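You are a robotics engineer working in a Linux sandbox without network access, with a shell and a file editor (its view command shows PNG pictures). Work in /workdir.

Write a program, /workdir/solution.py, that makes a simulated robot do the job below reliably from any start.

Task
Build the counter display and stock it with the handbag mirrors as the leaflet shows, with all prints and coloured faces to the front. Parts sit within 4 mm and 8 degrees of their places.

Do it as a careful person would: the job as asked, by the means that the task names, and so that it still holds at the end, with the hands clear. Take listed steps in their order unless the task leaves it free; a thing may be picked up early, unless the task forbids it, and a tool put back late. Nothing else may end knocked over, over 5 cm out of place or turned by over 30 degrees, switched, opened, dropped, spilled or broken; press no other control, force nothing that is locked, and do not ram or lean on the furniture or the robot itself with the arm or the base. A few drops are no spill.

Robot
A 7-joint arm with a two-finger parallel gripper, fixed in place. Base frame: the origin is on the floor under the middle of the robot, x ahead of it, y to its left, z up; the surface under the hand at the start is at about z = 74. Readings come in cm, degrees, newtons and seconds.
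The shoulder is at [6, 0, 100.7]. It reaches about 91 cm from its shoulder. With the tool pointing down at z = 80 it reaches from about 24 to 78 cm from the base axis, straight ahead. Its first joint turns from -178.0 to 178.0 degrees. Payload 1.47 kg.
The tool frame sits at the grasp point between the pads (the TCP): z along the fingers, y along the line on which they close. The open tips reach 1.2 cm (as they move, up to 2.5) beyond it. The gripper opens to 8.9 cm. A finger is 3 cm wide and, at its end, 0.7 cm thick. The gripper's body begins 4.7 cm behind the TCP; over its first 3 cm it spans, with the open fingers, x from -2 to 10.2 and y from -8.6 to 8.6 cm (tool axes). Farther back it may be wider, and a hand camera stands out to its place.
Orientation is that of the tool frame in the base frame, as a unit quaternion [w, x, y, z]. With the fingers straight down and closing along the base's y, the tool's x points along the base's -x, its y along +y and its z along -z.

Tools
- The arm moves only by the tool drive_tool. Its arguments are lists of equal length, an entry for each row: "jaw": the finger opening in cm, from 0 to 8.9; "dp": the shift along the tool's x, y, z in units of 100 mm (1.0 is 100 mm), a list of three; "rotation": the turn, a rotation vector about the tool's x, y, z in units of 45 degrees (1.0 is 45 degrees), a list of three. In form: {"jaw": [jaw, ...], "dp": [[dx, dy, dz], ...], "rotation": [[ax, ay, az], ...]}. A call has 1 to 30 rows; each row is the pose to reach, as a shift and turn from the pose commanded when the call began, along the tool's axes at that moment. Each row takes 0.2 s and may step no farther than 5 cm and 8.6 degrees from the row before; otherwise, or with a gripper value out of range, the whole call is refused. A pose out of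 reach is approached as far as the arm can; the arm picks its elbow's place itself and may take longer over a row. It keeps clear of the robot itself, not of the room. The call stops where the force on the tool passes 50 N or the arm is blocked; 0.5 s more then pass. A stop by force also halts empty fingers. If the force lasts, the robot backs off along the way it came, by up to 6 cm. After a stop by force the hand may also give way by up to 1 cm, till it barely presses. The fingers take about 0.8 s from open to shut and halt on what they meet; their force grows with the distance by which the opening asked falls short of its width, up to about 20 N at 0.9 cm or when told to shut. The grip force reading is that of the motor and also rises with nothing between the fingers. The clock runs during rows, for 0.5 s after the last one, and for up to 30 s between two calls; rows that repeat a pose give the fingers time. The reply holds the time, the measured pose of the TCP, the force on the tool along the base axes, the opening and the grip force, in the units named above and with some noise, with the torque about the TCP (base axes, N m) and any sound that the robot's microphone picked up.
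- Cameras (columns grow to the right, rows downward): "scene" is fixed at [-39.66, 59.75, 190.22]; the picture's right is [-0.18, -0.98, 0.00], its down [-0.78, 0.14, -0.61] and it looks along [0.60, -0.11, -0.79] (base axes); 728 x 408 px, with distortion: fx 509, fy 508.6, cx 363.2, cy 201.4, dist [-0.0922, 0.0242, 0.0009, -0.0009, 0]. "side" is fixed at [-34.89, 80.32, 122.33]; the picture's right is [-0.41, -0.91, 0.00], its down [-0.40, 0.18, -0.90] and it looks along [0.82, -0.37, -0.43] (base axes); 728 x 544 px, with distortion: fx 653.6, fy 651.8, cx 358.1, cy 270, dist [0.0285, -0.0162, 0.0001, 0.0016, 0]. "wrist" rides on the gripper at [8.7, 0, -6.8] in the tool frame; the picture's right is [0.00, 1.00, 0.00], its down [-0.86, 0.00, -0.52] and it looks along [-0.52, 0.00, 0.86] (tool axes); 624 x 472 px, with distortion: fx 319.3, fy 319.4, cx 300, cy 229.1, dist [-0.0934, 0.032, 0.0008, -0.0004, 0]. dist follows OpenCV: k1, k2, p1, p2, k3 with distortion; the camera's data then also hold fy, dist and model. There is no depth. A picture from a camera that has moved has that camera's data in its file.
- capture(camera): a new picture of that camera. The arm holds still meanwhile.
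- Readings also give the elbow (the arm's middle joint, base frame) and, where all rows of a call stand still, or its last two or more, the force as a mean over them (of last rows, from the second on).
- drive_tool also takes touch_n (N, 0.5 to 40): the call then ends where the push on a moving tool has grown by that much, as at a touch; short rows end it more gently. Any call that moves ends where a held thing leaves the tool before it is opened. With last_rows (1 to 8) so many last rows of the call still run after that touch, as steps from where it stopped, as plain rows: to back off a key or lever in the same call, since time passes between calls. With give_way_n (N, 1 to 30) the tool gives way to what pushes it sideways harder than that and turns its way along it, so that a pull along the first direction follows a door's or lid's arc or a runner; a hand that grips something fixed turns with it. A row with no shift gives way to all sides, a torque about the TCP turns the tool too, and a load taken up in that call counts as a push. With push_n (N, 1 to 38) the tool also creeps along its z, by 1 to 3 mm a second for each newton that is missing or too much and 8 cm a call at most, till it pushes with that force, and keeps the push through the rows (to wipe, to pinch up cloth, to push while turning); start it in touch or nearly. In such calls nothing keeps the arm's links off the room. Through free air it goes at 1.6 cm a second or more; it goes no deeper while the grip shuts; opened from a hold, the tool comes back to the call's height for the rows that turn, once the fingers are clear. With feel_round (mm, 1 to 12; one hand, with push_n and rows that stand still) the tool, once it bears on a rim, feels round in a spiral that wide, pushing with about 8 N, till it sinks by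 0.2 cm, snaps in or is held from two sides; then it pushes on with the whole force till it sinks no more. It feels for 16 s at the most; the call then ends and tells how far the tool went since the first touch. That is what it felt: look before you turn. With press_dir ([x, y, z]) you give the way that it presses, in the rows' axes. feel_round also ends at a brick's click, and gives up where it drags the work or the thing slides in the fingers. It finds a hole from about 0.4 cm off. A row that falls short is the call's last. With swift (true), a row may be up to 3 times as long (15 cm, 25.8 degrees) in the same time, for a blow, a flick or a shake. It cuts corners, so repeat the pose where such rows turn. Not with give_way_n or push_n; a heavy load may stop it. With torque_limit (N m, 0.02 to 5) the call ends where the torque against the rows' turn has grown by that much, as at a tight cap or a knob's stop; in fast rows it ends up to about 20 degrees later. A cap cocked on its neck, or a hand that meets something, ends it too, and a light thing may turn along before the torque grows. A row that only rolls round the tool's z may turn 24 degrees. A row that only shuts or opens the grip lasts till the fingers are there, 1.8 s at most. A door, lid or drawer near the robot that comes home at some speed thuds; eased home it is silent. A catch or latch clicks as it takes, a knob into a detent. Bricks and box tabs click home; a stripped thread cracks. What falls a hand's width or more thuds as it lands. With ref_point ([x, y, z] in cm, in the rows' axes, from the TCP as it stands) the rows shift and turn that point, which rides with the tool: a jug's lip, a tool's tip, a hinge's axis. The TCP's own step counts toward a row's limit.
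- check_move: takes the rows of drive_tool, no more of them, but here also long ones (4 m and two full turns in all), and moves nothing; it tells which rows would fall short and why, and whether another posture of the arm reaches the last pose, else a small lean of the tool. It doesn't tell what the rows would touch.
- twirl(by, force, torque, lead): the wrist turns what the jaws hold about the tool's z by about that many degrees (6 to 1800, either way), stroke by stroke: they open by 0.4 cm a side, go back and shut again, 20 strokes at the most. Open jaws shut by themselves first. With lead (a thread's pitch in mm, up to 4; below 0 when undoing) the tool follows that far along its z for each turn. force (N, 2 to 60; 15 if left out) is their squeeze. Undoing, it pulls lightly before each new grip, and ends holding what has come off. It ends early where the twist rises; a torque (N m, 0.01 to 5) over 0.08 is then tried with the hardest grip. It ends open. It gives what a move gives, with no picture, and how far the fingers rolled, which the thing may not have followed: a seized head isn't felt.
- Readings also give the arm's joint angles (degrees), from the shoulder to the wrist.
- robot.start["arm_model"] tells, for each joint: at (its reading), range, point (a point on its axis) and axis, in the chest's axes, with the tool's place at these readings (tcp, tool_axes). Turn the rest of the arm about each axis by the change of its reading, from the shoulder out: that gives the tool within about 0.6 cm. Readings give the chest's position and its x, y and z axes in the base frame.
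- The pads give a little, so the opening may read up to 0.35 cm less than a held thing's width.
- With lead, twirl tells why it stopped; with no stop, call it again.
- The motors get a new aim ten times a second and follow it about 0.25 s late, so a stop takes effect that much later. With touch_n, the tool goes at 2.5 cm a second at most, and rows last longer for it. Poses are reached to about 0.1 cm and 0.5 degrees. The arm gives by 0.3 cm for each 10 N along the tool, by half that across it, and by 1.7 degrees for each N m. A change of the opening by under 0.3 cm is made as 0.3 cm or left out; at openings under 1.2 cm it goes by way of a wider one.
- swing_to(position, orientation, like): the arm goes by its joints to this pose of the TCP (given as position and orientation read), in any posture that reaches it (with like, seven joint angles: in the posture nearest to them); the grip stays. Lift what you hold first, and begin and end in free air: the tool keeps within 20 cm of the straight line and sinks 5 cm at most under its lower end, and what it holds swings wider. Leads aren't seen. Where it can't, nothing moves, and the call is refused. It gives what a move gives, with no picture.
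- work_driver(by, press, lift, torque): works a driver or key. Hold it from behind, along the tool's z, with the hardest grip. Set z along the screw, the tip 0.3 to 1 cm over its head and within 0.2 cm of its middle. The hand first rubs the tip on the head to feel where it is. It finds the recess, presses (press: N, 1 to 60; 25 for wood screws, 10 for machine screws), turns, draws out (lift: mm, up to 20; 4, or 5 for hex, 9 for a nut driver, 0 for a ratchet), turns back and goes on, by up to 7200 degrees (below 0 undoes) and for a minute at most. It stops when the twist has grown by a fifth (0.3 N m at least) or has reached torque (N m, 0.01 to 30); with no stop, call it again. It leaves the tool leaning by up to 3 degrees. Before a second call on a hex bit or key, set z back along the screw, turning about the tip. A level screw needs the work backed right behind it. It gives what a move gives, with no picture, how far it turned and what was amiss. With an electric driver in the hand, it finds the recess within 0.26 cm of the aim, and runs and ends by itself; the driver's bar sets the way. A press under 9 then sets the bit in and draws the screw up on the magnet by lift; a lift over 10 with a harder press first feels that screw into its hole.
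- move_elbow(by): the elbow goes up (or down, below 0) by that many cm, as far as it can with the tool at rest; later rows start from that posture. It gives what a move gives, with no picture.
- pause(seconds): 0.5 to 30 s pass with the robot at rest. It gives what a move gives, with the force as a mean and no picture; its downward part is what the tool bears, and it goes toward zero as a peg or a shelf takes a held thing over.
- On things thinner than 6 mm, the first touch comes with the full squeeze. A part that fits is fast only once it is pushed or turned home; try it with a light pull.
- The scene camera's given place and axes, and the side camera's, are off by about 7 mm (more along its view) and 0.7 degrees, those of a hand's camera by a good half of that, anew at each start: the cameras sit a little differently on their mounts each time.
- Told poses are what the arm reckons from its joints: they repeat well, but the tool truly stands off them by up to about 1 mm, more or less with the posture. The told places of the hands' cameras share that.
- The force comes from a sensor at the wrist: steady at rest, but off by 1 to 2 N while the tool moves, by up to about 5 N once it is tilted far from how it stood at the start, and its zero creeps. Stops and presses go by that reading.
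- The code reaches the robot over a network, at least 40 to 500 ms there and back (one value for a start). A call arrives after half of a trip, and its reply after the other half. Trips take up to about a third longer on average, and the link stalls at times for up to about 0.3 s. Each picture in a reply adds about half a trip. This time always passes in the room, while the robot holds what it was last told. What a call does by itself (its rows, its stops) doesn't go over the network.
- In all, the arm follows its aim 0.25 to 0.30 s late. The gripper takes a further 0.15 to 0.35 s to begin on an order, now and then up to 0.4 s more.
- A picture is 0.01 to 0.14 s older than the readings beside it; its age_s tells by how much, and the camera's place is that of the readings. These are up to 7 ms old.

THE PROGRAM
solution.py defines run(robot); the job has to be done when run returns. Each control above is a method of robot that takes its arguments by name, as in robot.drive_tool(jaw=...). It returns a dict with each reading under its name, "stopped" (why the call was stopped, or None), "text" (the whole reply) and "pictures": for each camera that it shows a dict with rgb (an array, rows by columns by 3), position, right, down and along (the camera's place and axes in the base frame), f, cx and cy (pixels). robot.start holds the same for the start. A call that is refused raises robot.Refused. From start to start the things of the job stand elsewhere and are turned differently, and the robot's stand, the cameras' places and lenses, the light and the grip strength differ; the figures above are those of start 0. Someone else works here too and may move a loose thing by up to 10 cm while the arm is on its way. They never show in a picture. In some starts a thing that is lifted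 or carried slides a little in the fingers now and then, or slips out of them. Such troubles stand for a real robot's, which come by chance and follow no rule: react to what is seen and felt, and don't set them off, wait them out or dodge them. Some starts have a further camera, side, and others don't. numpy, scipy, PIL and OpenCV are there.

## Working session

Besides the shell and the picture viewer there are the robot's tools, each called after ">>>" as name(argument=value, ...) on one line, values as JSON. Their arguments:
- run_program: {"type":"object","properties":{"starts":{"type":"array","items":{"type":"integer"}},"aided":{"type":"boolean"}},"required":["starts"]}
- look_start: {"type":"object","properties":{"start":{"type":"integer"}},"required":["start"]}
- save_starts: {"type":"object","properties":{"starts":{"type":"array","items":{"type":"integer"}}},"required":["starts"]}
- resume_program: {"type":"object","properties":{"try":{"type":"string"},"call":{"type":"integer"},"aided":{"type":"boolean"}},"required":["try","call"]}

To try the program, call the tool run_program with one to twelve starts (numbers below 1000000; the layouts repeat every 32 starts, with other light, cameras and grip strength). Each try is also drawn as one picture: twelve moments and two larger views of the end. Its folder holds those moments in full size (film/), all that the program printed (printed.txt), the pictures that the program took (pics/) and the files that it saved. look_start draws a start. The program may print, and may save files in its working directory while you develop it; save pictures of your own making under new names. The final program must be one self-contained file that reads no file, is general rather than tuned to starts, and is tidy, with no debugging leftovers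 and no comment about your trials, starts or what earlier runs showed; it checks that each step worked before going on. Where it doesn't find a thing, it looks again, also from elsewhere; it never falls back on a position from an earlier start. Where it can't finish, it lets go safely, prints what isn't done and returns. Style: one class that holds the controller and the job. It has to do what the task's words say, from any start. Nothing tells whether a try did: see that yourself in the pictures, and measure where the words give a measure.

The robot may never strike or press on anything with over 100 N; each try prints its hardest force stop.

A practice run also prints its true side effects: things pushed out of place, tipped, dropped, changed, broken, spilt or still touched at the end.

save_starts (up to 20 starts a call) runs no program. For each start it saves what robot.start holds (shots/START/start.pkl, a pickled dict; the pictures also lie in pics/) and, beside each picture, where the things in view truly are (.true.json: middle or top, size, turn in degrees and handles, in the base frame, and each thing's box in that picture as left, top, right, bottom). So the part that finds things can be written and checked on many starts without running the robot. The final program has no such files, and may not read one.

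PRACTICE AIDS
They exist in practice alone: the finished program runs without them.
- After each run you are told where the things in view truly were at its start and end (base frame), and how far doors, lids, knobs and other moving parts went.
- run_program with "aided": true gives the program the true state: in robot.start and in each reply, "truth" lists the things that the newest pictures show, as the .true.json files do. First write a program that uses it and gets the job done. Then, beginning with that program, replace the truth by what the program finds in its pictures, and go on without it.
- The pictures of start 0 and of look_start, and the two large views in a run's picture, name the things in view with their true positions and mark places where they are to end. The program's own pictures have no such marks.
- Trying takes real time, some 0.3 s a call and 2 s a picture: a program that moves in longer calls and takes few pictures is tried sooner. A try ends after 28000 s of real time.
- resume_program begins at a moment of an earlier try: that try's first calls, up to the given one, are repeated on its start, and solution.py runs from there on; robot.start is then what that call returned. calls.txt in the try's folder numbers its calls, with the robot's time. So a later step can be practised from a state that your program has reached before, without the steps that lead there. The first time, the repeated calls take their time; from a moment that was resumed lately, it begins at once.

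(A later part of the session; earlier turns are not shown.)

```bash
cd /workdir; ls; wc -l dev/core.py; cat dev/build.sh; sed -n 1,420p dev/core.py
```

```text
__pycache__
dev
pics
runs
shots
solution.py
start0
tmp
1755 dev/core.py
#!/bin/bash
cd /workdir
if [ -n "$1" ]; then cat dev/core.py dev/hooks.py dev/$1.py > solution.py; else cp dev/core.py solution.py; fi
python3 -m py_compile solution.py && wc -l solution.py; date
"""Build the counter display and stock it with the handbag mirrors.

Lengths are in cm and poses are 4 x 4 matrices. Every thing has a model: sampled edges that
are fitted to the pictures, and boxes for occlusion and collision tests. A model's z is up and
its front (print, coloured face, low step) looks along its -y.
"""
from collections import Counter
from contextlib import suppress
from functools import lru_cache
from itertools import product
from types import SimpleNamespace

import cv2
import numpy as np
from scipy.spatial import cKDTree
from scipy.spatial.transform import Rotation

DEG = np.pi / 180


# ---------------------------------------------------------------- poses and boxes

def twist(d):
    """Pose from a shift and a rotation vector."""
    pose = np.eye(4)
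    pose[:3, :3] = cv2.Rodrigues(np.array(d[3:], float))[0]
    pose[:3, 3] = d[:3]
    return pose


def untwist(pose):
    return np.r_[pose[:3, 3], Rotation.from_matrix(pose[:3, :3]).as_rotvec()]


def frame(x=0.0, y=0.0, z=0.0, yaw=0.0):
    return twist([x, y, z, 0, 0, yaw * DEG])


def turn(axis, degrees):
    return twist(np.r_[0, 0, 0, np.eye(3)["xyz".index(axis)] * degrees * DEG])


def inv(pose):
    return np.linalg.inv(pose)


def apply(pose, points):
    return np.asarray(points, float) @ pose[:3, :3].T + pose[:3, 3]


def unit(v):
    return v / np.maximum(np.linalg.norm(v, axis=-1, keepdims=True), 1e-9)


def heading(v):
    return np.arctan2(v[1], v[0]) / DEG


def apart(a, b):
    """Distance (cm) and angle (degrees) between two poses."""
    d = untwist(inv(a) @ b)
    return np.linalg.norm(d[:3]), np.linalg.norm(d[3:]) / DEG


def between(a, b, shares):
    d = untwist(inv(a) @ b)
    return [a @ twist(d * s) for s in shares]


def box(x0, x1, y0, y1, z0, z1):
    """A box, as the map from the cube with corners at +-1."""
    lo, hi = np.array([x0, y0, z0], float), np.array([x1, y1, z1], float)
    return frame(*(lo + hi) / 2) @ np.diag(np.r_[np.abs(hi - lo) / 2, 1])


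def beam(a, b, radius):
    """A box round the stretch from a to b."""
    z = unit(b - a)
    x = unit(np.cross(z, [0.01, 0.02, 1.0]))
    pose = np.eye(4)
    pose[:3] = np.c_[x * radius, np.cross(z, x) * radius, (b - a) / 2 + z * radius * 0.7, (a + b) / 2]
    return pose


def gap_between(first, second, far=6.0):
    """Smallest gap between two sets of boxes (separating axes); below 0 where they overlap."""
    if not len(first) or not len(second):
        return far
    span_a, span_b = (np.abs(s[:, :3, :3]).sum(2) for s in (first, second))
    rough = np.abs(first[:, None, :3, 3] - second[None, :, :3, 3]) - span_a[:, None] - span_b[None]
    i, j = np.nonzero(rough.max(2) < far)
    if not len(i):
        return far
    a, b = (s[:, :3, :3].transpose(0, 2, 1) for s in (first[i], second[j]))
    axes = unit(np.concatenate([a, b, np.cross(a[:, :, None], b[:, None]).reshape(-1, 9, 3)], 1))
    gaps = np.abs(axes @ (first[i, :3, 3] - second[j, :3, 3])[:, :, None])[..., 0]
    gaps -= np.abs(axes @ np.concatenate([a, b], 1).transpose(0, 2, 1)).sum(2)
    gaps[np.linalg.norm(axes, axis=2) < 0.5] = -np.inf
    return min(far, gaps.max(1).min())


def grown(boxes, by):
    boxes = np.array(boxes).reshape(-1, 4, 4)
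    half = np.linalg.norm(boxes[:, :3, :3], axis=1, keepdims=True)
    boxes[:, :3, :3] *= np.maximum(half + by, 0.01) / half
    return boxes


def within(points, boxes):
    """Which points lie in one of the boxes."""
    into = np.linalg.inv(boxes)
    return (np.abs(into[:, :3, :3] @ points.T + into[:, :3, 3:]) < 1).all(1).any(0)


def corners(boxes):
    return (boxes @ np.array(list(product((-1, 1), (-1, 1), (-1, 1), [1]))).T).transpose(0, 2, 1)[..., :3]


def hidden(points, eye, boxes):
    """Which points lie behind one of the boxes, as seen from the eye."""
    if not len(boxes) or not len(points):
        return np.zeros(len(points), bool)
    into = np.linalg.inv(boxes)
    start = (into[:, :3, :3] @ eye + into[:, :3, 3])[:, :, None]
    way = into[:, :3, :3] @ (points - eye).T
    way[np.abs(way) < 1e-9] = 1e-9
    near, far = (-1 - start) / way, (1 - start) / way
    enter, leave = np.minimum(near, far).max(1), np.maximum(near, far).min(1)
    return ((enter < leave) & (enter < 1) & (leave > 0)).any(0)


# ---------------------------------------------------------------- models
# An edge sample is a row of point, tangent and radius; the radius is 0 on a sharp edge and,
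# on a round bar, the signed distance from its axis to the outline.

def line(a, b, pitch=0.5, radius=0.0):
    a, b = np.array(a, float), np.array(b, float)
    n = max(1, int(np.linalg.norm(b - a) / pitch))
    shares = (np.arange(n)[:, None] + 0.75) / (n + 0.5)
    return np.c_[a + (b - a) * shares, np.tile(unit(b - a), (n, 1)), np.full(n, radius)]


def chain(points, pitch=0.5, radius=0.0):
    return np.vstack([line(a, b, pitch, radius) for a, b in zip(points[:-1], points[1:])])


def bar(points, radius, pitch=0.5):
    return np.vstack([chain(points, pitch, radius), chain(points, pitch, -radius)])


def rim(x, y, z, length, width, pitch=0.5):
    signs = [(-1, -1), (1, -1), (1, 1), (-1, 1), (-1, -1)]
    return chain([(x + i * length / 2, y + j * width / 2, z) for i, j in signs], pitch)


def ring(x, y, z, radius, n=16):
    a = np.arange(n) * 2 * np.pi / n
    return np.c_[x + radius * np.cos(a), y + radius * np.sin(a), np.full(n, z), -np.sin(a), np.cos(a), 0 * a, 0 * a]


def slab(length, width, z0, z1, pitch=0.7):
    uprights = [line((i * length / 2, j * width / 2, z0), (i * length / 2, j * width / 2, z1), pitch)
                for i, j in product((-1, 1), repeat=2)]
    return np.vstack([rim(0, 0, z1, length, width, pitch), rim(0, 0, z0, length, width, 2 * pitch)] + uprights)


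def moved(pose, edges):
    return np.c_[apply(pose, edges[:, :3]), edges[:, 3:6] @ pose[:3, :3].T, edges[:, 6]]


def model(edges, boxes, solid=None):
    """boxes lie within the thing and hide what is behind; solid encloses it."""
    solid = np.array(solid or boxes)
    hull = corners(solid).reshape(-1, 3)
    return SimpleNamespace(edges=np.vstack(edges), boxes=np.array(boxes), solid=solid, hull=hull,
                           middle=(hull.min(0) + hull.max(0)) / 2, bulk=solid[np.linalg.det(solid).argmax(), :3, 3])


def levers(shape):
    """How far the thing reaches from each of the axes through its middle."""
    half = (shape.hull - shape.middle).max(0)
    return np.maximum(2, np.sqrt(half @ half - half ** 2))


def plate(length, width, height, marks):
    return model([slab(length, width, 0, height)] + marks, [box(-length / 2, length / 2, -width / 2, width / 2, 0, height)])


def side_model():
    outline = [(-6.3, 0), (-6.3, 1.9), (-2.1, 1.9), (-2.1, 4.9), (2.1, 4.9), (2.1, 7.9), (6.3, 7.9), (6.3, 0),
               (3, 0), (3, -1.05), (-3, -1.05), (-3, 0), (-6.3, 0)]
    edges = [chain([(x, y, z) for y, z in outline], 0.35) for x in (-0.4, 0.4)]
    edges += [line((-0.4, y, z), (0.4, y, z), 0.19) for y, z in outline[:-1]]
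    boxes = [box(-0.4, 0.4, -3, 3, -1.2, 0.5)]
    for y, z in LEDGES:
        boxes += [box(-0.4, 0.4, y - 2.1, 6.3, 0, z), box(-0.4, 0.4, y - 0.5, y + 0.5, z - 0.5, z + 0.85)]
        edges += [rim(0, y, z + 0.82, 0.8, 1.0, 0.25)]
        edges += [line((-0.4, y + d, z), (0.4, y + d, z), 0.19) for d in (-0.5, 0.5)]
    return model(edges, boxes)


def post_model():
    edges = [bar([(0, 0, 0.2), (0, 0, 16.2)], 0.7), bar([(0, 0, 16.5), (0, 0, 19.0)], 0.32, 0.3),
             ring(0, 0, 0.15, 0.7, 24), ring(0, 0, 16.28, 0.69, 72)]
    return model(edges, [box(-0.5, 0.5, -0.5, 0.5, 0, 16.25), box(-0.22, 0.22, -0.22, 0.22, 16, 19.3)],
                 [box(-0.68, 0.68, -0.68, 0.68, 0, 16.3), box(-0.32, 0.32, -0.32, 0.32, 16, 19.3)])


def header_model():
    edges = [line((-7.7, y, z), (7.7, y, z)) for y in (-0.25, 0.25) for z in (0, 5.5)]
    for x in (-8.5, 8.5):
        edges += [bar([(x, 0, 0.1), (x, 0, 5.4)], 0.7), ring(x, 0, 5.47, 0.69), ring(x, 0, 0.05, 0.69)]
    board = [box(-8, 8, -0.25, 0.25, 0, 5.5)]
    return model(edges, *(board + [box(x - r, x + r, -r, r, 0, 5.5) for x in (-8.5, 8.5)] for r in (0.5, 0.7)))


def mirror_model(half_face):
    """half_face is the right half of the coloured face; a gold rim runs round it."""
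    face, arch = (half + [(-x, z) for x, z in half[-2::-1]] for half in (
        half_face, [(1.6, 3.3), (1.58, 4.32), (1.46, 4.91), (1.15, 5.42), (0.64, 5.78), (0, 5.9)]))
    edges = [chain([(x, -0.5, z) for x, z in face], 0.25), bar([(x, 0.25, z) for x, z in arch], 0.125, 0.25),
             chain([(1.054 * x, 0.425, 1.07 * z - 0.07) for x, z in face], 0.25),
             chain([(1.06 * x, -0.34, 1.055 * z - 0.05) for x, z in face], 0.4)]
    boxes = [box(-x, x, -0.47, 0.41, 0.3, z) for x, z in half_face if x > 0.5 and z > 1] + [box(-2.85, 2.85, -0.49, -0.45, 0, 3.3)]
    return model(edges, boxes, [box(-2.9, 2.9, -0.5, 0.5, 0, 3.35), box(-1.7, 1.7, 0.1, 0.4, 3.35, 6.1)])


def card_model(width, blank, ink):
    """A card that leans back, with the (x, z) of spots that are white and of spots that are printed."""
    lean, half = turn("x", -29), width / 2
    outline = [(-half, 0, 0), (half, 0, 0), (half, 0, 29.7), (-half, 0, 29.7), (-half, 0, 0)]
    card = model([moved(lean, chain(outline, 1.0))], [lean @ box(-half, half, 0, 0.6, 0, 29.7)],
                 [lean @ box(-half, half, 0, 12, 0, 29.7)])
    card.probes = [apply(lean, [(x, 0, z) for x, z in [*spots, *product((-edge, edge), (2, 5, 8, 11, 14))]])
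                   for spots, edge in ((blank, half - 0.5), (ink, half + 1.3))]
    return card


LEDGES = [(-4.2, 1.9), (0.0, 4.9), (4.2, 7.9)]
DECK = 2.1
MODELS = {
    "base": plate(27, 20, DECK, [rim(x, 0, DECK, 0.96, 6.16, 0.3) for x in (-11.2, 11.2)]
                  + [rim(0, -8.2, DECK, 8.16, 0.54, 0.4)] + [ring(x, 8, DECK, 0.78, 20) for x in (-8.5, 8.5)]),
    "step": plate(25, 3.6, 1.8, [rim(x, 0, 1.8, 6.02, 1.18, 0.35) for x in (-6.7, 0, 6.7)]
                  + [rim(x, 0, 1.8, 0.96, 1.16, 0.3) for x in (-11.2, 11.2)]),
    "parts rack": plate(20, 14, 2.4, []),
    "mirror rack": plate(24, 12.5, 1.6, [rim(x, y, 1.6, 6.2, 1.3) for x in (-7.5, 0, 7.5) for y in (-4.2, 0, 4.2)]),
    "sign rack": plate(21.5, 9, 1.8, [rim(0, 2.2, 1.8, 18.8, 1.6)]),
    "ticket": model([slab(8, 0.37, 0, 3.2, 0.15)], [box(-4, 4, -0.185, 0.185, 0, 3.2)]),
    "side": side_model(),
    "post": post_model(),
    "header": header_model(),
    "yellow": mirror_model([(0, 0.13), (2.55, 0.14), (2.73, 0.35), (2.62, 2.95), (2.45, 3.15), (0, 3.16)]),
    "blue": mirror_model([(0, 0.2), (1.0, 0.24), (2.0, 0.45), (2.5, 0.85), (2.73, 1.42), (2.62, 1.95), (2.3, 2.5),
                          (1.8, 2.88), (1.1, 3.08), (0, 3.18)]),
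    "pink": mirror_model([(0, 0.13), (1.5, 0.15), (2.3, 0.27), (2.6, 0.6), (2.72, 1.35), (2.6, 2.0), (2.4, 2.55),
                          (2.0, 2.95), (1.3, 3.1), (0, 3.15)]),
    "leaflet": card_model(42, product(range(-18, 19, 4), (1.3, 11, 15)), product((-16, -8, 0, 8, 16), (4, 5, 6.5))),
    "plan": card_model(20.4, product((-9, -3.2, 3.2, 9), (7.5, 15.7)), product((-6.3, 0, 6.3), (2.1, 4.4, 10.3, 12.6))),
}

# What the racks hold at first; the mirrors' colours and the side that they face are read later.
CONTENTS = {
    "parts rack": [("side", frame(7, 0, 2.6)), ("side", frame(2, 0, 2.6)),
                   ("post", frame(-3.5, -1, 0.6)), ("post", frame(-6.7, 3.8, 0.6))],
    "sign rack": [("ticket", frame(0, -2.5, 0.9))],
    "mirror rack": [("pink", frame(x, y, 0.6)) for x in (-7.5, 0, 7.5) for y in (-4.2, 0, 4.2)],
}
HEADER_SLOT = frame(0, 2.2, 0.5)
MIRRORS = ("yellow", "blue", "pink")
# Mean log red / green and log blue / green of the fronts, and of the blank and mirror backs:
# first as they stand in their racks, then as they lie in the open.
TINTS = {"ticket": [(1.65, -0.5)], "header": [(0.8, 0.2)], "blank": [(0.07, -0.12)],
         "yellow": [(0.63, -1.8), (0.25, -1.55)], "blue": [(-0.04, 0.07), (-0.8, 0.4)], "pink": [(0.76, -0.31), (0.35, 0.1)],
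         "mirror": [(0.87, -1.28), (0.5, -0.85), (0.2, -0.45)]}
# Spots on the printed or coloured front.
FRONTS = {kind: np.array(list(product(np.linspace(-x, x, 9), [-y], np.linspace(*heights, 4)))) for kind, x, y, heights in (
    ("ticket", 3.2, 0.19, (1.4, 2.7)), ("header", 6.5, 0.25, (2, 4.8)), *((kind, 1.6, 0.5, (1.5, 2.6)) for kind in MIRRORS))}
NOWHERE = frame(z=-100)


def grounded(shape, pose):
    """The pose shifted so that the thing touches the ground with its middle over the origin."""
    return frame(*-apply(pose, shape.middle)[:2], -apply(pose, shape.hull)[:, 2].min()) @ pose


# The ways in which each thing can rest on level ground.
FLAT = [("x", 90), ("x", -90)]
RESTS = {kind: [grounded(MODELS[kind], turn(*t)) for t in [("z", 0), *turns]] for kind, turns in {
    "side": [("y", 90), ("y", -90)], "step": FLAT + [("x", 180), ("y", 90)], "post": FLAT[:1], "base": [],
    **{kind: FLAT for kind in FRONTS}, **{rack: [] for rack in CONTENTS}}.items()}

# Ranges of log brightness, log red / green and log blue / green, all taken against the counter.
COLOURS = {
    "purple": [(-3, 0.2), (0.35, 1.5), (0.25, 1.3)], "dark": [(-5, -0.75), (-0.2, 0.25), (-0.2, 0.25)],
    "wood": [(-1.4, 0.9), (0.25, 0.7), (-1.1, -0.35)], "brass": [(-2.5, 0.2), (0.4, 1.3), (-3.5, -1.1)],
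    "white": [(0.15, 3), (-0.2, 0.25), (-0.35, 0.25)], "counter": [(-1.2, 0.3), (-0.16, 0.16), (-0.2, 0.2)],
}
# The colours by which each thing is looked for, and which of its boxes have them.
WHOLE = slice(None)
LOOKS = {"base": {"purple": WHOLE}, "step": {"dark": WHOLE}, "side": {"white": WHOLE}, "post": {"brass": WHOLE},
         "header": {"white": slice(1), "brass": slice(1, 3)}, "ticket": {"white": WHOLE},
         **{rack: {"wood": WHOLE} for rack in CONTENTS}, **{kind: {"any": WHOLE} for kind in MIRRORS}}


def log_colour(linear):
    red, green, blue = np.moveaxis(np.log(linear + 0.004), -1, 0)
    return np.stack([(red + green + blue) / 3, red - green, blue - green], -1)


def likeness(colours, name):
    """How well the colours, taken against the counter, match the named one: 0 to 1."""
    if name == "any":
        return 1 - likeness(colours, "counter")
    low, high = np.array(COLOURS[name], np.float32).T
    return np.clip((np.minimum(colours - low, high - colours) / (0.3, 0.1, 0.14)).min(-1) + 0.5, 0, 1)


# ---------------------------------------------------------------- the hand and its grips

# The places of the hand camera and of the arm's flange on the tool, and the mast on the robot's stand.
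MOUNT = frame(8.66, 0, -6.85) @ turn("y", -31.16) @ turn("z", 90)
FLANGE = (0, 0, -24.7)
MAST = box(-10.5, -9, 17, 18.5, 70, 170)


def finger_reach(gap):
    """How far the finger tips stand beyond the TCP."""
    return np.sqrt(5.5 ** 2 - (gap / 2 - 0.9) ** 2) - 3.0


@lru_cache(maxsize=200)
def hand_boxes(gap):
    """The gripper in the tool frame; the first eight boxes are the fingers and their links."""
    tip, pad = finger_reach(gap), gap / 2
    boxes = []
    for width, out, z0, z1 in ((1.52, 0.75, -0.6, 0), (1.52, 1.28, -4.0, -0.6), (1.75, 2.1, -5.2, -3.9), (1.75, 3.3, -6.2, -5.2)):
        boxes += [box(-width, width, s * pad, s * (pad + out), tip + z0, tip + z1) for s in (-1, 1)]
    links = 5.1 + 0.4 * gap
    boxes += [box(-1.75, 1.75, s * pad, s * links, -8.5, tip - 6.2) for s in (-1, 1)]
    return np.array(boxes + [
        box(-2.1, 2.1, -5.3, 5.3, -7.7, -4.7), box(-3.2, 3.2, -5.0, 5.0, -11, -7.7), box(-3.9, 3.9, -4.7, 4.7, -25, -11),
        box(-5.6, -3.3, -1.8, 1.8, -12.4, -8.2), box(7.2, 10.9, -2.2, 2.2, -9.9, -5.9), box(3.3, 9, -1.2, 1.2, -13.5, -8.5)])


def downward(azimuth, tilt=0.0):
    """Tool orientation: the camera looks towards azimuth, and the fingers lean that way by tilt."""
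    return turn("z", azimuth) @ turn("y", 180 - tilt)


def grips(point, azimuths, width, opening, bite, cost=0.0, axes=np.eye(4), shift=0.0, tilts=range(-130, 131, 10)):
    """Ways to pinch a thing at the point, which lies bite behind the tips and shift off the middle of the pads."""
    pinch = frame(x=shift, z=finger_reach(width) - bite)
    return [SimpleNamespace(tool=frame(*point) @ axes @ downward(azimuth, tilt) @ inv(pinch), pinch=pinch,
                            width=width, opening=opening, cost=cost)
            for azimuth in azimuths for tilt in tilts]


def low_grips(point, azimuths, width, opening, height, cost, axes=np.eye(4)):
    """Ways to pinch a point that is only height above the ground: square with the tips, or aslant with a corner."""
    margin, square = 0.68 * height, range(-180, 180, 90)
    aslant = [a + b for a in square for b in (20, 35, 45, 55, 70)]
    return grips(point, azimuths, width, opening, 0.9 * height, cost, axes, 0, square) + [
        g for s in (-1, 1) for g in grips(point, azimuths, width, opening, margin, cost, axes, s * (1.52 - margin), aslant)]


def clear_of(kind, *groups):
    """The grips in which nothing but the pads touches the part."""
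    return [g for group in groups for g in group
            if all(gap_between(g.tool @ hand_boxes(gap), MODELS[kind].solid) > 0.05 for gap in (g.width + 0.4, g.opening))]


ACROSS_X, ACROSS_Y, ACROSS_Z = (90, -90), (0, 180), turn("x", 90)
MIRROR_GRIPS = clear_of(
    "pink", *(grips((0, 0.25, 4.7), [azimuth], 3.4, 4.8, bite, cost + extra) for azimuth, extra in ((90, 0), (-90, 2))
              for bite, cost in ((1.2, 0), (0.95, 0.3), (0.6, 2))),
    *(low_grips((0, 0.25, z), ACROSS_X, 3.4, 4.6, 0.75, 3.5) for z in (4.1, 4.6)),
    *(grips((0, 0.25, 5.0), ACROSS_X, 3.4, 4.4, bite, cost, tilts=(-90, 90)) for bite, cost in ((0.7, 2.5), (0.22, 6))),
    *(low_grips((0, 0, z), ACROSS_X, 5.7, opening, 0.5, cost + 7.0 - opening) for z, cost in ((1.5, 3), (2.0, 4)) for opening in (7.0, 6.3)),
    grips((0, 0, 3.05), ACROSS_Y, 6.0, 6.8, 0.47, 5, ACROSS_Z, tilts=(0, 180)), grips((0, 0, 2.2), ACROSS_Y, 1.0, 2.4, 1.0, 3))
GRIPS = {
    "side": clear_of(
        "side", *(grips((0, y, z), ACROSS_X, 0.8, 2.4, bite, cost) for y, z, bite, cost in (
            (3.7, 6.2, 1.5, 0), (0.8, 3.5, 1.5, 0.3), (-1.4, 3.0, 1.3, 0.4), (-3.6, 1.6, 0.6, 0.8))),
        grips((0, 4.2, 6.9), ACROSS_Y, 4.2, 5.4, 0.8, 0.6), low_grips((0, 4.2, 6.9), ACROSS_Y, 4.2, 5.4, 0.4, 3),
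        low_grips((0, 0, 2.28), ACROSS_Y, 6.8, 8.0, 0.4, 4, ACROSS_Z)),
    "step": clear_of(
        "step", *(grips((x, 0, 1.0), ACROSS_Y, 3.6, opening, 0.65, 0.04 * x * x + 0.5 * (5.2 - opening))
                  for x in (0, 2.5, -2.5, 5, -5) for opening in (5.2, 4.3)),
        *(low_grips((x, 0, 0.9), ACROSS_Y, 3.6, 5.2, 0.9, 3) for x in (-3, 3)),
        *(low_grips((x, 0, 0.9), ACROSS_Y, 1.8, 3.4, 1.6, 3, ACROSS_Z) for x in (-3, 3))),
    "post": clear_of("post", grips((0, 0, 14.4), range(0, 360, 30), 1.4, 3.2, 1.6),
                     *(low_grips((0, 0, z), ACROSS_X, 1.4, opening, 0.7, 2 + 0.1 * (z - 9) ** 2 + 3.2 - opening)
                       for z in (4, 7, 10, 13) for opening in (3.2, 2.1))),
    "ticket": clear_of("ticket", grips((0, 0, 2.4), ACROSS_Y, 0.4, 1.5, 0.75),
                       *(low_grips((0, 0, z), ACROSS_X, 8.0, 8.9, 0.2, 4) for z in (1.6, 2.8)),
                       grips((0, 0, 1.6), ACROSS_Y, 3.2, 4.4, 0.17, 4, ACROSS_Z, tilts=(0, 180))),
    "header": clear_of("header", *(grips((x, 0, 4.2), ACROSS_Y, 0.5, 2.6, 1.3, 0.1 * x * x) for x in (0, 3, -3)),
                       *(low_grips((x, 0, 2.75), ACROSS_Y, 5.5, opening, 0.7, 10 + 0.1 * x * x - opening, ACROSS_Z)
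                         for x in (0, 4, -4) for opening in (7.0, 6.2))),
    **{kind: MIRROR_GRIPS for kind in MIRRORS},
}

# ---------------------------------------------------------------- the job

# How deep each part goes into its seat, and the turns about z that leave it as it was.
DEPTH = {"side": 1.1, "step": 1.0, "post": 1.4, "ticket": 1.0, "header": 3.5, "yellow": 1.2, "blue": 1.2, "pink": 1.2}
SYMMETRY = {"step": (0, 180), "post": range(0, 360, 30)}
# The leaflet's rows from the top, left to right as seen from the front.
ROWS = {"top": ("pink", "yellow", "blue"), "middle": ("blue", "pink", "yellow"), "bottom": ("yellow", "blue", "pink")}
# Middle and radius of the stretch of counter that is searched.
WORKPLACE = np.array([35.0, 8.0]), 78
STANDOFF = 7.0
# How far each joint sweeps the hand, against the first.
SWEEP = np.array([1, 1, 1, 1, 0.5, 0.5, 0.3])
# Where a seat is felt for, in cm along the pads and across them.
SEARCH = 0.11 * np.array([(0, 0), (1, 0), (-1, 0), (0, 1), (0, -1), (1, 1), (-1, -1), (1, -1), (-1, 1),
                          (2.2, 0), (-2.2, 0), (0, 2), (0, -2), (3.4, 0), (-3.4, 0)])
```

```bash
cd /workdir; sed -n 420,900p dev/core.py
```

```text
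class Trouble(Exception):
    """A step did not work."""


class NoWay(Trouble):
    """The arm has no safe way to a pose."""


class DisplayBuilder:
    """The controller and the job."""

    def __init__(self, robot):
        self.robot = robot
        self.random = np.random.default_rng(0)
        self.hand = SimpleNamespace(kind="hand", on=None, rel=np.eye(4), lost=False)
        self.things, self.stages, self.seats = [], [], []
        self.base = self.grip = self.hold = self.area = None
        self.setbacks = Counter()
        self.table = 74.0
        self.counter = np.zeros(3)
        self.mount_error = np.eye(4)
        self.take_reply(robot.start)
        self.aim, self.jaw = self.tool, min(self.gap, 8.9)
        arm, chest = robot.start["arm_model"], np.eye(4)
        chest[:3] = np.c_[np.array(robot.start["chest axes"]).T, robot.start["chest position"]]
        self.arm = SimpleNamespace(
            at=np.array(arm["at"]) * DEG, range=np.array(arm["range"]) * DEG, points=apply(chest, arm["point"]),
            axes=unit(np.array(arm["axis"]) @ chest[:3, :3].T),
            tool=chest @ np.r_[np.c_[np.array(arm["tool_axes"]).T, arm["tcp"]], [[0, 0, 0, 1]]])
        self.shoulder = self.arm.points[1]

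    # ------------------------------------------------------------ the things

    def add(self, kind, rel, on=None):
        """A thing rides on another, on the hand or on the counter (None); loose ones lie where they came to rest."""
        thing = SimpleNamespace(kind=kind, model=MODELS[kind], rel=rel, on=on, placed=False, loose=False, lost=False,
                                last=rel, hints=[], searches=0, least_share=0.5 if kind == "step" else 0.35)
        self.things.append(thing)
        return thing

    def pose(self, thing):
        return np.eye(4) if thing is None else self.pose(thing.on) @ thing.rel

    def middle(self, thing):
        return apply(self.pose(thing), thing.model.middle)

    def put(self, thing, pose, on):
        thing.on, thing.rel = on, inv(self.pose(on)) @ pose

    @property
    def held(self):
        return next(iter(self.riders(self.hand)), None)

    def known(self):
        return [t for t in self.things if not self.root(t).lost]

    def riders(self, thing):
        return [t for t in self.things if t.on is thing]

    def of_kind(self, *kinds):
        return [t for t in self.things if t.kind in kinds]

    def family(self, thing):
        return [thing] + [t for rider in self.riders(thing) for t in self.family(rider)]

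    def root(self, thing):
        return thing if thing.on is None else self.root(thing.on)

    def obstacles(self, but=()):
        """Boxes round everything that the hand could hit; the counter comes last."""
        boxes = [self.pose(t) @ t.model.solid for t in self.things
                 if t.on is not self.hand and not any(t is b for b in but)]
        return np.concatenate(boxes + [[MAST, box(-150, 150, -150, 150, 0, self.table)]])

    # ------------------------------------------------------------ kinematics

    def forward(self, joints):
        """Tool pose, and a point and the direction of each joint axis."""
        pose, points, axes = np.eye(4), [], []
        for point, axis, angle in zip(self.arm.points, self.arm.axes, joints - self.arm.at):
            points.append(apply(pose, point))
            axes.append(pose[:3, :3] @ axis)
            step = twist([0, 0, 0, *(axis * angle)])
            step[:3, 3] = point - step[:3, :3] @ point
            pose = pose @ step
        return pose @ self.arm.tool, np.array(points), np.array(axes)

    def inverse(self, goal, seed):
        """Joints near the seed that reach the goal with the elbow up and off the stops, or None."""
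        low, high = self.arm.range.T + [[10 * DEG], [-10 * DEG]]
        low[1], low[3] = -60 * DEG, 25 * DEG
        joints = np.clip(seed, low, high)
        for count in range(40):
            pose, points, axes = self.forward(joints)
            error = np.r_[goal[:3, 3] - pose[:3, 3], 30 * cv2.Rodrigues(goal[:3, :3] @ pose[:3, :3].T)[0].ravel()]
            jacobian = np.r_[np.cross(axes, pose[:3, 3] - points).T, 30 * axes.T]
            free = np.ones(7)
            for _ in range(2):
                step = free * (jacobian.T @ np.linalg.solve(jacobian * free @ jacobian.T + np.eye(6), error))
                free *= ~((joints <= low) & (step < 0) | (joints >= high) & (step > 0))
            if count < 25 and free.all():
                spare = np.linalg.svd(jacobian)[2][-1]
                step -= spare * (spare @ (joints * [0, 0, 0.7, 0, 0.2, 0, 0]))
            step = np.clip(joints + step * min(1, 0.4 / max(np.abs(step).max(), 1e-9)), low, high) - joints
            if np.abs(step).max() < 0.002:
                break
            joints = joints + step
        return joints if np.linalg.norm(error) < 0.15 else None

    def strain(self, joints):
        """How awkward a posture is: a swung elbow, a stretched arm, joints near their stops."""
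        near = np.clip(0.45 - np.minimum(joints - self.arm.range[:, 0], self.arm.range[:, 1] - joints), 0, None)
        swung = 0.3 * (joints[2] ** 2 + joints[4] ** 2) + 2 * (np.sin(joints[1]) * np.sin(joints[2])) ** 2
        return swung + 6 * near @ near + 6 * max(0, 0.8 - joints[3]) ** 2

    def posture(self, goal):
        """The least awkward joints that reach the goal, or None."""
        flange = apply(goal, FLANGE) - self.shoulder
        if np.linalg.norm(flange) > 72.5:
            return None
        azimuth = heading(flange)
        roll = (azimuth - heading(goal[:3, 1]) + 90) % 360 - 180
        seeds = [(0, roll)] if abs(roll) < 140 else [(60, 165), (-60, -165), (-60, 165), (60, -165), (0, roll)]
        found = [self.inverse(goal, np.array([azimuth - 0.7 * swivel, 15, swivel, 110, 0, 60, wrist]) * DEG)
                 for swivel, wrist in seeds]
        return min((q for q in found if q is not None), key=self.strain, default=None)

    # ------------------------------------------------------------ moving

    def take_reply(self, reply):
        w, x, y, z = reply["orientation"]
        self.hand.rel = twist(np.r_[reply["position"], Rotation.from_quat([x, y, z, w]).as_rotvec()])
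        self.joints = np.array(reply["joint angles"]) * DEG
        self.gap = reply["finger_gap"]
        self.force = np.array(reply.get("mean force", reply["ft_force"]))
        self.stopped = reply["stopped"]
        return reply

    @property
    def tool(self):
        return self.hand.rel

    def follow(self, poses, **options):
        """Drive through the poses; False if the arm was stopped on the way."""
        for first in range(0, len(poses), 30):
            path = [self.aim, *poses[first:first + 30]]
            rows = np.array([untwist(inv(self.aim) @ p) for p in path[1:]])
            self.take_reply(self.robot.drive_tool(
                jaw=[self.jaw] * len(rows), dp=(rows[:, :3] / 10).tolist(),
                rotation=(rows[:, 3:] / (45 * DEG)).tolist(), **options))
            self.aim = path[-1]
            if self.stopped:
                way = [p for a, b in zip(path, path[1:]) for p in between(a, b, np.linspace(0, 1, 20))]
                self.aim = min(way, key=lambda p: np.linalg.norm((p - self.tool)[:3]))
            if np.any(np.array(apart(self.aim, self.tool)) > (0.6, 2.5)):
                self.aim = self.tool
            self.check_grip()
            if self.stopped:
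                return False
        return True

    def check_grip(self):
        if self.held and ("left the tool" in (self.stopped or "") or self.gap < 0.6 * self.grip.width):
            self.aim = self.tool
            self.lose(self.held, "slipped out of the fingers")

    def glide(self, goal, pace=3.0, **options):
        """Move straight to the goal, by at most pace cm a row, and come to rest there."""
        distance, angle = apart(self.aim, goal)
        n = int(max(distance / pace, angle / 6.0)) + 1
        shares = np.arange(1, n + 1) / n
        if n > 1 and pace > 1:
            shares = np.cumsum(np.r_[0.5, np.ones(n - 1), 0.5]) / n
        return self.follow(between(self.aim, goal, [*shares, 1]), **options)

    def set_jaw(self, opening):
        self.jaw = float(opening)
        self.follow([self.aim])

    def clearance(self, poses, obstacles, gap=None, load=None):
        """Smallest gap between the obstacles and the hand, with its load, at these poses."""
        body = hand_boxes(self.gap if gap is None else gap)
        if load is None:
            load = [t.rel @ t.model.solid for t in self.riders(self.hand)]
        body = np.concatenate([body, *load])
        return gap_between((np.array(poses)[:, None] @ body).reshape(-1, 4, 4), obstacles)

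    def link_clearance(self, postures, obstacles):
        boxes = []
        for joints in postures:
            points = self.forward(joints)[1]
            boxes += [beam(points[3], points[4], 6.5), beam(points[4], points[6], 5.0)]
        return gap_between(np.array(boxes), obstacles)

    def raised(self, pose, joints, height):
        """The pose lifted to a height, and drawn in or pushed out as far as the elbow's range needs."""
        if pose[2, 3] > height - 1:
            return pose, joints
        relief = unit((apply(pose, FLANGE) - self.shoulder) * [1, 1, 0]) * np.sign(joints[3] - 2.0)
        for draw in range(0, 28, 3):
            lifted = frame(*relief * draw + [0, 0, height - pose[2, 3]]) @ pose
            found = self.inverse(lifted, joints)
            if found is not None and min(joints[3] - 0.05, 0.5) < found[3] < max(joints[3], 2.7):
                return lifted, found
        return None, None

    def rise(self):
        """Lift the hand off whatever it is close to."""
        if self.clearance([self.tool], self.obstacles()) < 4:
            pose = self.raised(self.aim, self.joints, self.aim[2, 3] + 6)[0]
            if pose is not None:
                self.glide(pose, 1.0)

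    def route(self, goal, end, lift=True):
        """The lift-off pose, and the pose and joints over the goal, of the lowest clear swing."""
        obstacles, best = self.obstacles(), (0.0, None)
        ends = [min(1.5, self.clearance([p], obstacles) - 0.3) for p in (self.tool, goal)]
        for height in np.arange(4 * (min(self.tool[2, 3], goal[2, 3]) // 4), self.table + 56, 4.0):
            (start, first), (over, last) = self.raised(self.tool, self.joints, height * lift), self.raised(goal, end, height)
            if start is None or over is None:
                continue
            if any(self.clearance(between(low, high, np.linspace(0, 1, 14)), obstacles) < need
                   for low, high, need in zip((self.tool, goal), (start, over), ends)):
                continue
            postures = np.linspace(first, last, 3 + int(np.abs((last - first) * SWEEP).max() / 0.03))
            room = min(self.clearance([self.forward(q)[0] for q in postures], obstacles),
                       self.link_clearance(postures[::3], obstacles) + 1)
            if room > 4.0:
                return start, over, last
            if room > best[0] + 0.5:
                best = room, (start, over, last)
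        if best[1] is None:
            raise NoWay("there is no clear way")
        return best[1]

    def swing(self, goal, end):
        """Go by the joints, in legs short enough to stay close to the planned arc; False if stopped."""
        begin, done = self.joints, 0.0
        leg = 1 / (int(np.abs((end - begin) * SWEEP).max() / (65 * DEG)) + 1)
        while done < 0.999:
            joints = begin + (end - begin) * min(1, done + leg)
            pose = goal if done + leg > 0.999 else self.forward(joints)[0]
            x, y, z, w = Rotation.from_matrix(pose[:3, :3]).as_quat().tolist()
            try:
                self.take_reply(self.robot.swing_to(position=pose[:3, 3].tolist(), orientation=[w, x, y, z],
                                                    like=(joints / DEG).tolist()))
            except self.robot.Refused:
                leg /= 2
                if leg < 0.03:
                    raise NoWay("the arm cannot swing that way") from None
                continue
            self.aim, done = self.tool if self.stopped else pose, done + leg
            self.check_grip()
            if self.stopped:
                return False
        return True

    def travel(self, goal):
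        """Bring the hand to the goal, clear of everything that is known."""
        end = self.posture(goal)
        if end is None:
            raise NoWay("a pose is out of reach")
        obstacles, going = self.obstacles(), True
        need = min(2.0, self.clearance([self.tool, goal], obstacles) - 0.3)
        if np.abs(end - self.joints).max() > 35 * DEG or \
                self.clearance(between(self.tool, goal, np.linspace(0, 1, 20)), obstacles) < need:
            start, over, last = self.route(goal, end)
            while going and start is not self.tool:
                going = self.glide(start)
                start, over, last = self.route(goal, end, lift=apart(self.tool, start)[0] < 1.0)
            going = going and self.swing(over, last)
        if not (going and self.glide(goal)) or apart(self.tool, goal)[0] > 1.0:
            raise Trouble(f"the arm did not arrive ({self.stopped})")

    # ------------------------------------------------------------ pictures and model fitting

    def view_from(self, picture, on_hand):
        told = np.eye(4)
        u, _, vt = np.linalg.svd(np.array([picture["right"], picture["down"], picture["along"]]).T)
        told[:3] = np.c_[u @ vt, picture["position"]]
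        rgb = np.asarray(picture["rgb"])
        linear = cv2.GaussianBlur((rgb.astype(np.float32) / 255) ** 2.2, (0, 0), 0.65)
        return SimpleNamespace(
            rgb=rgb, linear=linear, told=told, on_hand=on_hand, tool=told @ inv(MOUNT) if on_hand else self.tool,
            gap=self.gap, focal=np.array([picture["f"], picture.get("fy", picture["f"])]),
            centre=np.array([picture["cx"], picture["cy"]]), dist=picture.get("dist", np.zeros(5)), maps=None)

    def snap(self, camera="wrist"):
        view = self.view_from(self.robot.capture(camera=camera)["pictures"][camera], camera == "wrist")
        self.hand.rel = view.tool
        return view

    def camera(self, view):
        return view.told @ self.mount_error if view.on_hand else view.told

    def project(self, view, points, border=3):
        """Pixels of the points, and which of them are in the picture."""
        local = apply(inv(self.camera(view)), points)
        x, y = (local[..., k] / np.maximum(local[..., 2], 0.1) for k in (0, 1))
        k1, k2, p1, p2 = view.dist[:4]
        r = np.minimum(x * x + y * y, 4)
        gain = 1 + k1 * r + k2 * r * r
        pixels = np.stack([x * gain + 2 * p1 * x * y + p2 * (r + 2 * x * x),
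                           y * gain + p1 * (r + 2 * y * y) + 2 * p2 * x * y], -1) * view.focal + view.centre
        size = np.array(view.rgb.shape[1::-1])
        return pixels, (local[..., 2] > 1) & ((pixels > border) & (pixels < size - 1 - border)).all(-1)

    def blockers(self, view, but=()):
        """Boxes that hide things in this view."""
        boxes = [view.tool @ grown(hand_boxes(view.gap)[:-2], 0.12)]
        for thing in self.known():
            if not any(thing is b for b in but):
                pose = view.tool @ thing.rel if thing.on is self.hand else self.pose(thing)
                boxes.append(pose @ grown(thing.model.boxes, 0.08))
        return np.concatenate(boxes)

    def outline(self, view, edges, boxes):
        """The edge samples that the view shows: points, pixels, normals and pixel gradients."""
        camera = self.camera(view)
        points = edges[:, :3] + edges[:, 6:] * unit(np.cross(edges[:, 3:6], edges[:, :3] - camera[:3, 3]))
        pixels, shown = self.project(view, points, 5)
        along = self.project(view, points + 0.01 * edges[:, 3:6])[0] - pixels
        scale = 0.01 * view.focal[0] / np.linalg.norm(points - camera[:3, 3], axis=1)
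        shown &= np.linalg.norm(along, axis=1) > 0.2 * scale
        shown[shown] = ~hidden(points[shown], camera[:3, 3], boxes)
        points, pixels, normals = points[shown], pixels[shown], unit(along[shown]) @ [[0, 1], [-1, 0]]
        trust = np.ones(len(points))
        if len(points):
            i, j = cKDTree(pixels).query_pairs(7, output_type="ndarray").T
            across = np.abs(((pixels[i] - pixels[j]) * normals[i]).sum(1))
            crowded = (np.abs((normals[i] * normals[j]).sum(1)) > 0.97) & (across > 0.5) & (across < 2.8)
            trust[np.r_[i[crowded], j[crowded]]] = 0.2
        slope = np.stack([self.project(view, points + 0.01 * axis)[0] - pixels for axis in np.eye(3)], 2) / 0.01
        return SimpleNamespace(points=points, pixels=pixels, normals=normals, slope=slope, trust=trust)

    @staticmethod
    def pixel_motion(seen, axes):
        """Pixel shift of each sample per unit of shift and turn along the given frame's axes."""
        spin = np.cross(axes[:3, :3].T[None], (seen.points - axes[:3, 3])[:, None]).transpose(0, 2, 1)
        return np.concatenate([seen.slope @ axes[:3, :3], seen.slope @ spin], 2)

    @staticmethod
    def nearest_edges(view, seen, reach):
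        """Offset (px) along each normal to the likeliest edge in the picture, and its strength, 0 to 1."""
        steps = np.arange(-np.ceil(reach) - 1, np.ceil(reach) + 1.1, 0.5)
        across = seen.pixels[:, None] + seen.normals[:, None] * steps[:, None]
        along = seen.normals[:, None] @ [[0, 1], [-1, 0]]
        profile = sum(cv2.remap(view.linear, (across + k * along).astype(np.float32), None, cv2.INTER_LINEAR,
                                borderMode=cv2.BORDER_REPLICATE) for k in (-2, -1, 0, 1, 2)) / 5
        rise = profile[:, 2:] - profile[:, :-2]
        contrast = 116 * np.linalg.norm(rise / (profile[:, 2:-2].max(1, keepdims=True) * 0.1 + profile[:, 1:-1] + 0.004) ** 0.545, axis=2)
        rise, steps = np.linalg.norm(rise, axis=2), steps[1:-1]
        peak = (rise[:, 1:-1] >= rise[:, :-2]) & (rise[:, 1:-1] > rise[:, 2:])
        merit = peak * contrast[:, 1:-1] / (contrast[:, 1:-1] + 20) * np.exp(-(steps[1:-1] / reach) ** 2)
        rows, best = np.arange(len(merit)), merit.argmax(1) + 1
        before, top, after = (rise[rows, best + k] for k in (-1, 0, 1))
        offset = steps[best] + np.clip(0.25 * (before - after) / np.minimum(before - 2 * top + after, -1e-9), -0.5, 0.5)
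        strength = contrast[rows, best] * (merit.max(1) > 0)
        return offset, strength ** 2 / (strength ** 2 + 25)

    @staticmethod
    def edge_layers(view, faint):
        """Edge strength, 0 to 1, for each of eight directions of the normal; and where it is at its crest."""
        image = cv2.GaussianBlur(view.rgb.astype(np.float32), (0, 0), 0.9)
        gx, gy = (cv2.Sobel(image, cv2.CV_32F, *d, scale=1 / 8) for d in ((1, 0), (0, 1)))
        xx, xy, yy = (gx * gx).sum(2), (gx * gy).sum(2), (gy * gy).sum(2)
        angle, power = np.arctan2(2 * xy, xx - yy), xx + yy
        layers = [power / (power + faint) * np.clip(np.cos(angle - k * np.pi / 4), 0, 1) ** 3 for k in range(8)]
        return np.array(layers, np.float32), power > 0.55 * cv2.dilate(power, np.ones((3, 3)))

    def edge_maps(self, view):
        """Edge evidence for each direction, at three degrees of blur."""
        if view.maps is None:
            layers = self.edge_layers(view, 60)[0]
            view.maps = np.array([[cv2.GaussianBlur(layer, (0, 0), blur) - 0.7 * cv2.blur(layer, (31, 31)) for layer in layers]
                                  for blur in (4.0, 2.0, 0.8)], np.float16)
        return view.maps

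    def best_shift(self, sights, spread):
        """Search the spread for the small motion that lays the samples on the most edges."""
        tracks = []
        for view, seen, motion in sights:
            pick = self.random.permutation(len(motion))[:160]
            layer = np.round(np.arctan2(*seen.normals[pick].T[::-1]) / (np.pi / 8)).astype(int) % 8
            tracks.append((self.edge_maps(view), layer, seen.pixels[pick], motion[pick], seen.trust[pick] ** 0.3))
        total = sum(track[4].sum() for track in tracks)
        shifts = np.r_[np.zeros((1, 6)), self.random.uniform(-2.2, 2.2, (4000, 6)) * spread]
        for level, keep, scatter in ((0, 60, 0.35), (1, 30, 0.18), (1, 15, 0.08), (2, 8, 0.04), (2, 1, 0)):
            score = -0.004 * ((shifts / spread) ** 2).sum(1)
            for maps, layer, pixels, motion, trust in tracks:
                spots = np.clip(pixels[:, :, None] + motion @ shifts.T + 0.5, 0, np.array(maps.shape[:1:-1])[:, None] - 1).astype(int)
                score += trust @ maps[level, layer[:, None], spots[:, 1], spots[:, 0]].astype(np.float32) / total
            shifts = shifts[np.argsort(-score)[:keep]]
            best = shifts[0]
            shifts = np.r_[shifts, np.repeat(shifts, 1500 // keep, 0) + self.random.normal(0, scatter, (1500 // keep * keep, 6)) * spread]
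        return best

    def fit(self, group, views, spread, axes=None, start=None, calibrate=False, hunt=True):
        """Fit group[0], with the other things of the group riding along, to the views.

        spread is the doubt in its pose (cm and degrees) along the axes, which are its own
        unless given; for a held thing, poses are in the tool frame. Returns the pose, the share
        of edges found, how many were in sight, and the doubt that remains.
        """
        thing, held = group[0], group[0].on is self.hand
        rels = [inv(self.pose(thing)) @ self.pose(t) for t in group]
        edges = np.vstack([moved(rel, t.model.edges) for rel, t in zip(rels, group)])
        boxes = grown(np.concatenate([rel @ t.model.boxes for rel, t in zip(rels, group)]), -0.015)
        pose = prior = start if start is not None else thing.rel if held else self.pose(thing)
        axes = prior if axes is None else axes
        spread = np.array(spread, float) * [1, 1, 1, DEG, DEG, DEG]
        doubt = np.r_[spread, 0.4, 0.4, 0.7, 0.6 * DEG, 0.6 * DEG, 0.6 * DEG] if calibrate else spread
        others = [self.blockers(view, group) for view in views]

        def sights():
            for view, blockers in zip(views, others):
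                origin = view.tool if held else np.eye(4)
                seen = self.outline(view, moved(origin @ pose, edges), np.concatenate([origin @ pose @ boxes, blockers]))
                if len(seen.points):
                    yield view, seen, self.pixel_motion(seen, origin @ axes)

        first = list(sights())
        if sum(len(motion) for _, _, motion in first) < 12:
            return SimpleNamespace(pose=pose, share=0.0, count=0, doubt=np.diag(spread ** 2))
        blur = max(np.percentile(np.linalg.norm(motion * spread, axis=(1, 2)), 80) for _, _, motion in first)
        if blur > 2.5 and hunt and not calibrate:
            pose = axes @ twist(self.best_shift(first, spread)) @ inv(axes) @ pose
        for reach in (6, 5, 4, 3, 2, 2) if calibrate else (4, 3, 2, 1.6, 1.6):
            rows, offsets, weights, trust = [np.zeros((0, len(doubt)))], [[]], [[]], [[]]
            for view, seen, motion in sights():
                lead = np.zeros(seen.pixels.shape)
                if reach == 6:
                    lead = motion @ self.best_shift([(view, seen, motion)], np.array([0.7, 0.7, 0.5, 0.005, 0.005, 0.015]))
                if calibrate:
                    motion = np.concatenate([motion, -self.pixel_motion(seen, self.camera(view))], 2)
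                seen.pixels += lead
                offset, strength = self.nearest_edges(view, seen, reach)
                offset += (lead * seen.normals).sum(1)
                rows.append((seen.normals[:, :, None] * motion).sum(1))
                offsets.append(offset), weights.append(strength), trust.append(seen.trust)
            rows, offsets, weights, trust = (np.concatenate(v) for v in (rows, offsets, weights, trust))
            drift = np.r_[untwist(inv(axes) @ pose @ inv(prior) @ axes), untwist(self.mount_error)][:len(doubt)]
            step = np.zeros(len(doubt))
            for _ in range(4):
                miss = offsets - rows @ step
                weight = weights * trust / (1 + (miss / (0.3 * reach)) ** 2) ** 1.5 / (0.6 ** 2 * max(1, len(rows) / 150))
                normal = rows.T @ (rows * weight[:, None]) + np.diag(doubt ** -2)
                step = np.linalg.solve(normal, rows.T @ (weight * offsets) - drift / doubt ** 2)
            pose = axes @ twist(step[:6]) @ inv(axes) @ pose
            if calibrate:
                self.mount_error = self.mount_error @ twist(step[6:])
        share = (trust * weights * np.exp(-(miss / 1.1) ** 4)).sum() / max(trust.sum(), 1)
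        return SimpleNamespace(pose=pose, share=share, count=len(rows), doubt=np.linalg.inv(normal)[:6, :6])

    def vantage(self, target, azimuth, pitch, distance):
        """Tool pose from which the hand camera looks at the target, pitch degrees down."""
        tool = downward(azimuth, 58.84 - pitch)
        camera = tool @ MOUNT
        return frame(*(np.asarray(target) - camera[:3, 2] * distance - camera[:3, 3])) @ tool

    # ------------------------------------------------------------ finding things

    def overview(self, azimuths, radius=47.0):
        """Pictures from high above the counter, in these directions from the shoulder."""
        views = []
        for azimuth in azimuths:
            spot = apply(frame(*self.shoulder[:2], self.table, azimuth), [radius + 9, 0, 0])
            with suppress(NoWay):
                self.travel(self.vantage(spot, azimuth + 180, 100, 52))
                views.append(self.snap())
        return views or [self.snap()]

    def look_at(self, target, azimuth, pitch, distance):
        """A picture of the target from as near to the wished side as the arm can safely come; or None."""
        obstacles = self.obstacles()
        for swing, steeper, farther in sorted(product((0, 20, -20, 45, -45), (0, 12, 25), (0, 6, 13)),
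                                              key=lambda c: abs(c[0]) + 1.5 * c[1] + 3 * c[2]):
            tool = self.vantage(target, azimuth + swing, min(pitch + steeper, 100), distance + farther)
            if np.linalg.norm((tool[:3, 3] - self.shoulder)[:2]) < 68 and self.clearance([tool], obstacles) > 3.5:
                joints = self.posture(tool)
```

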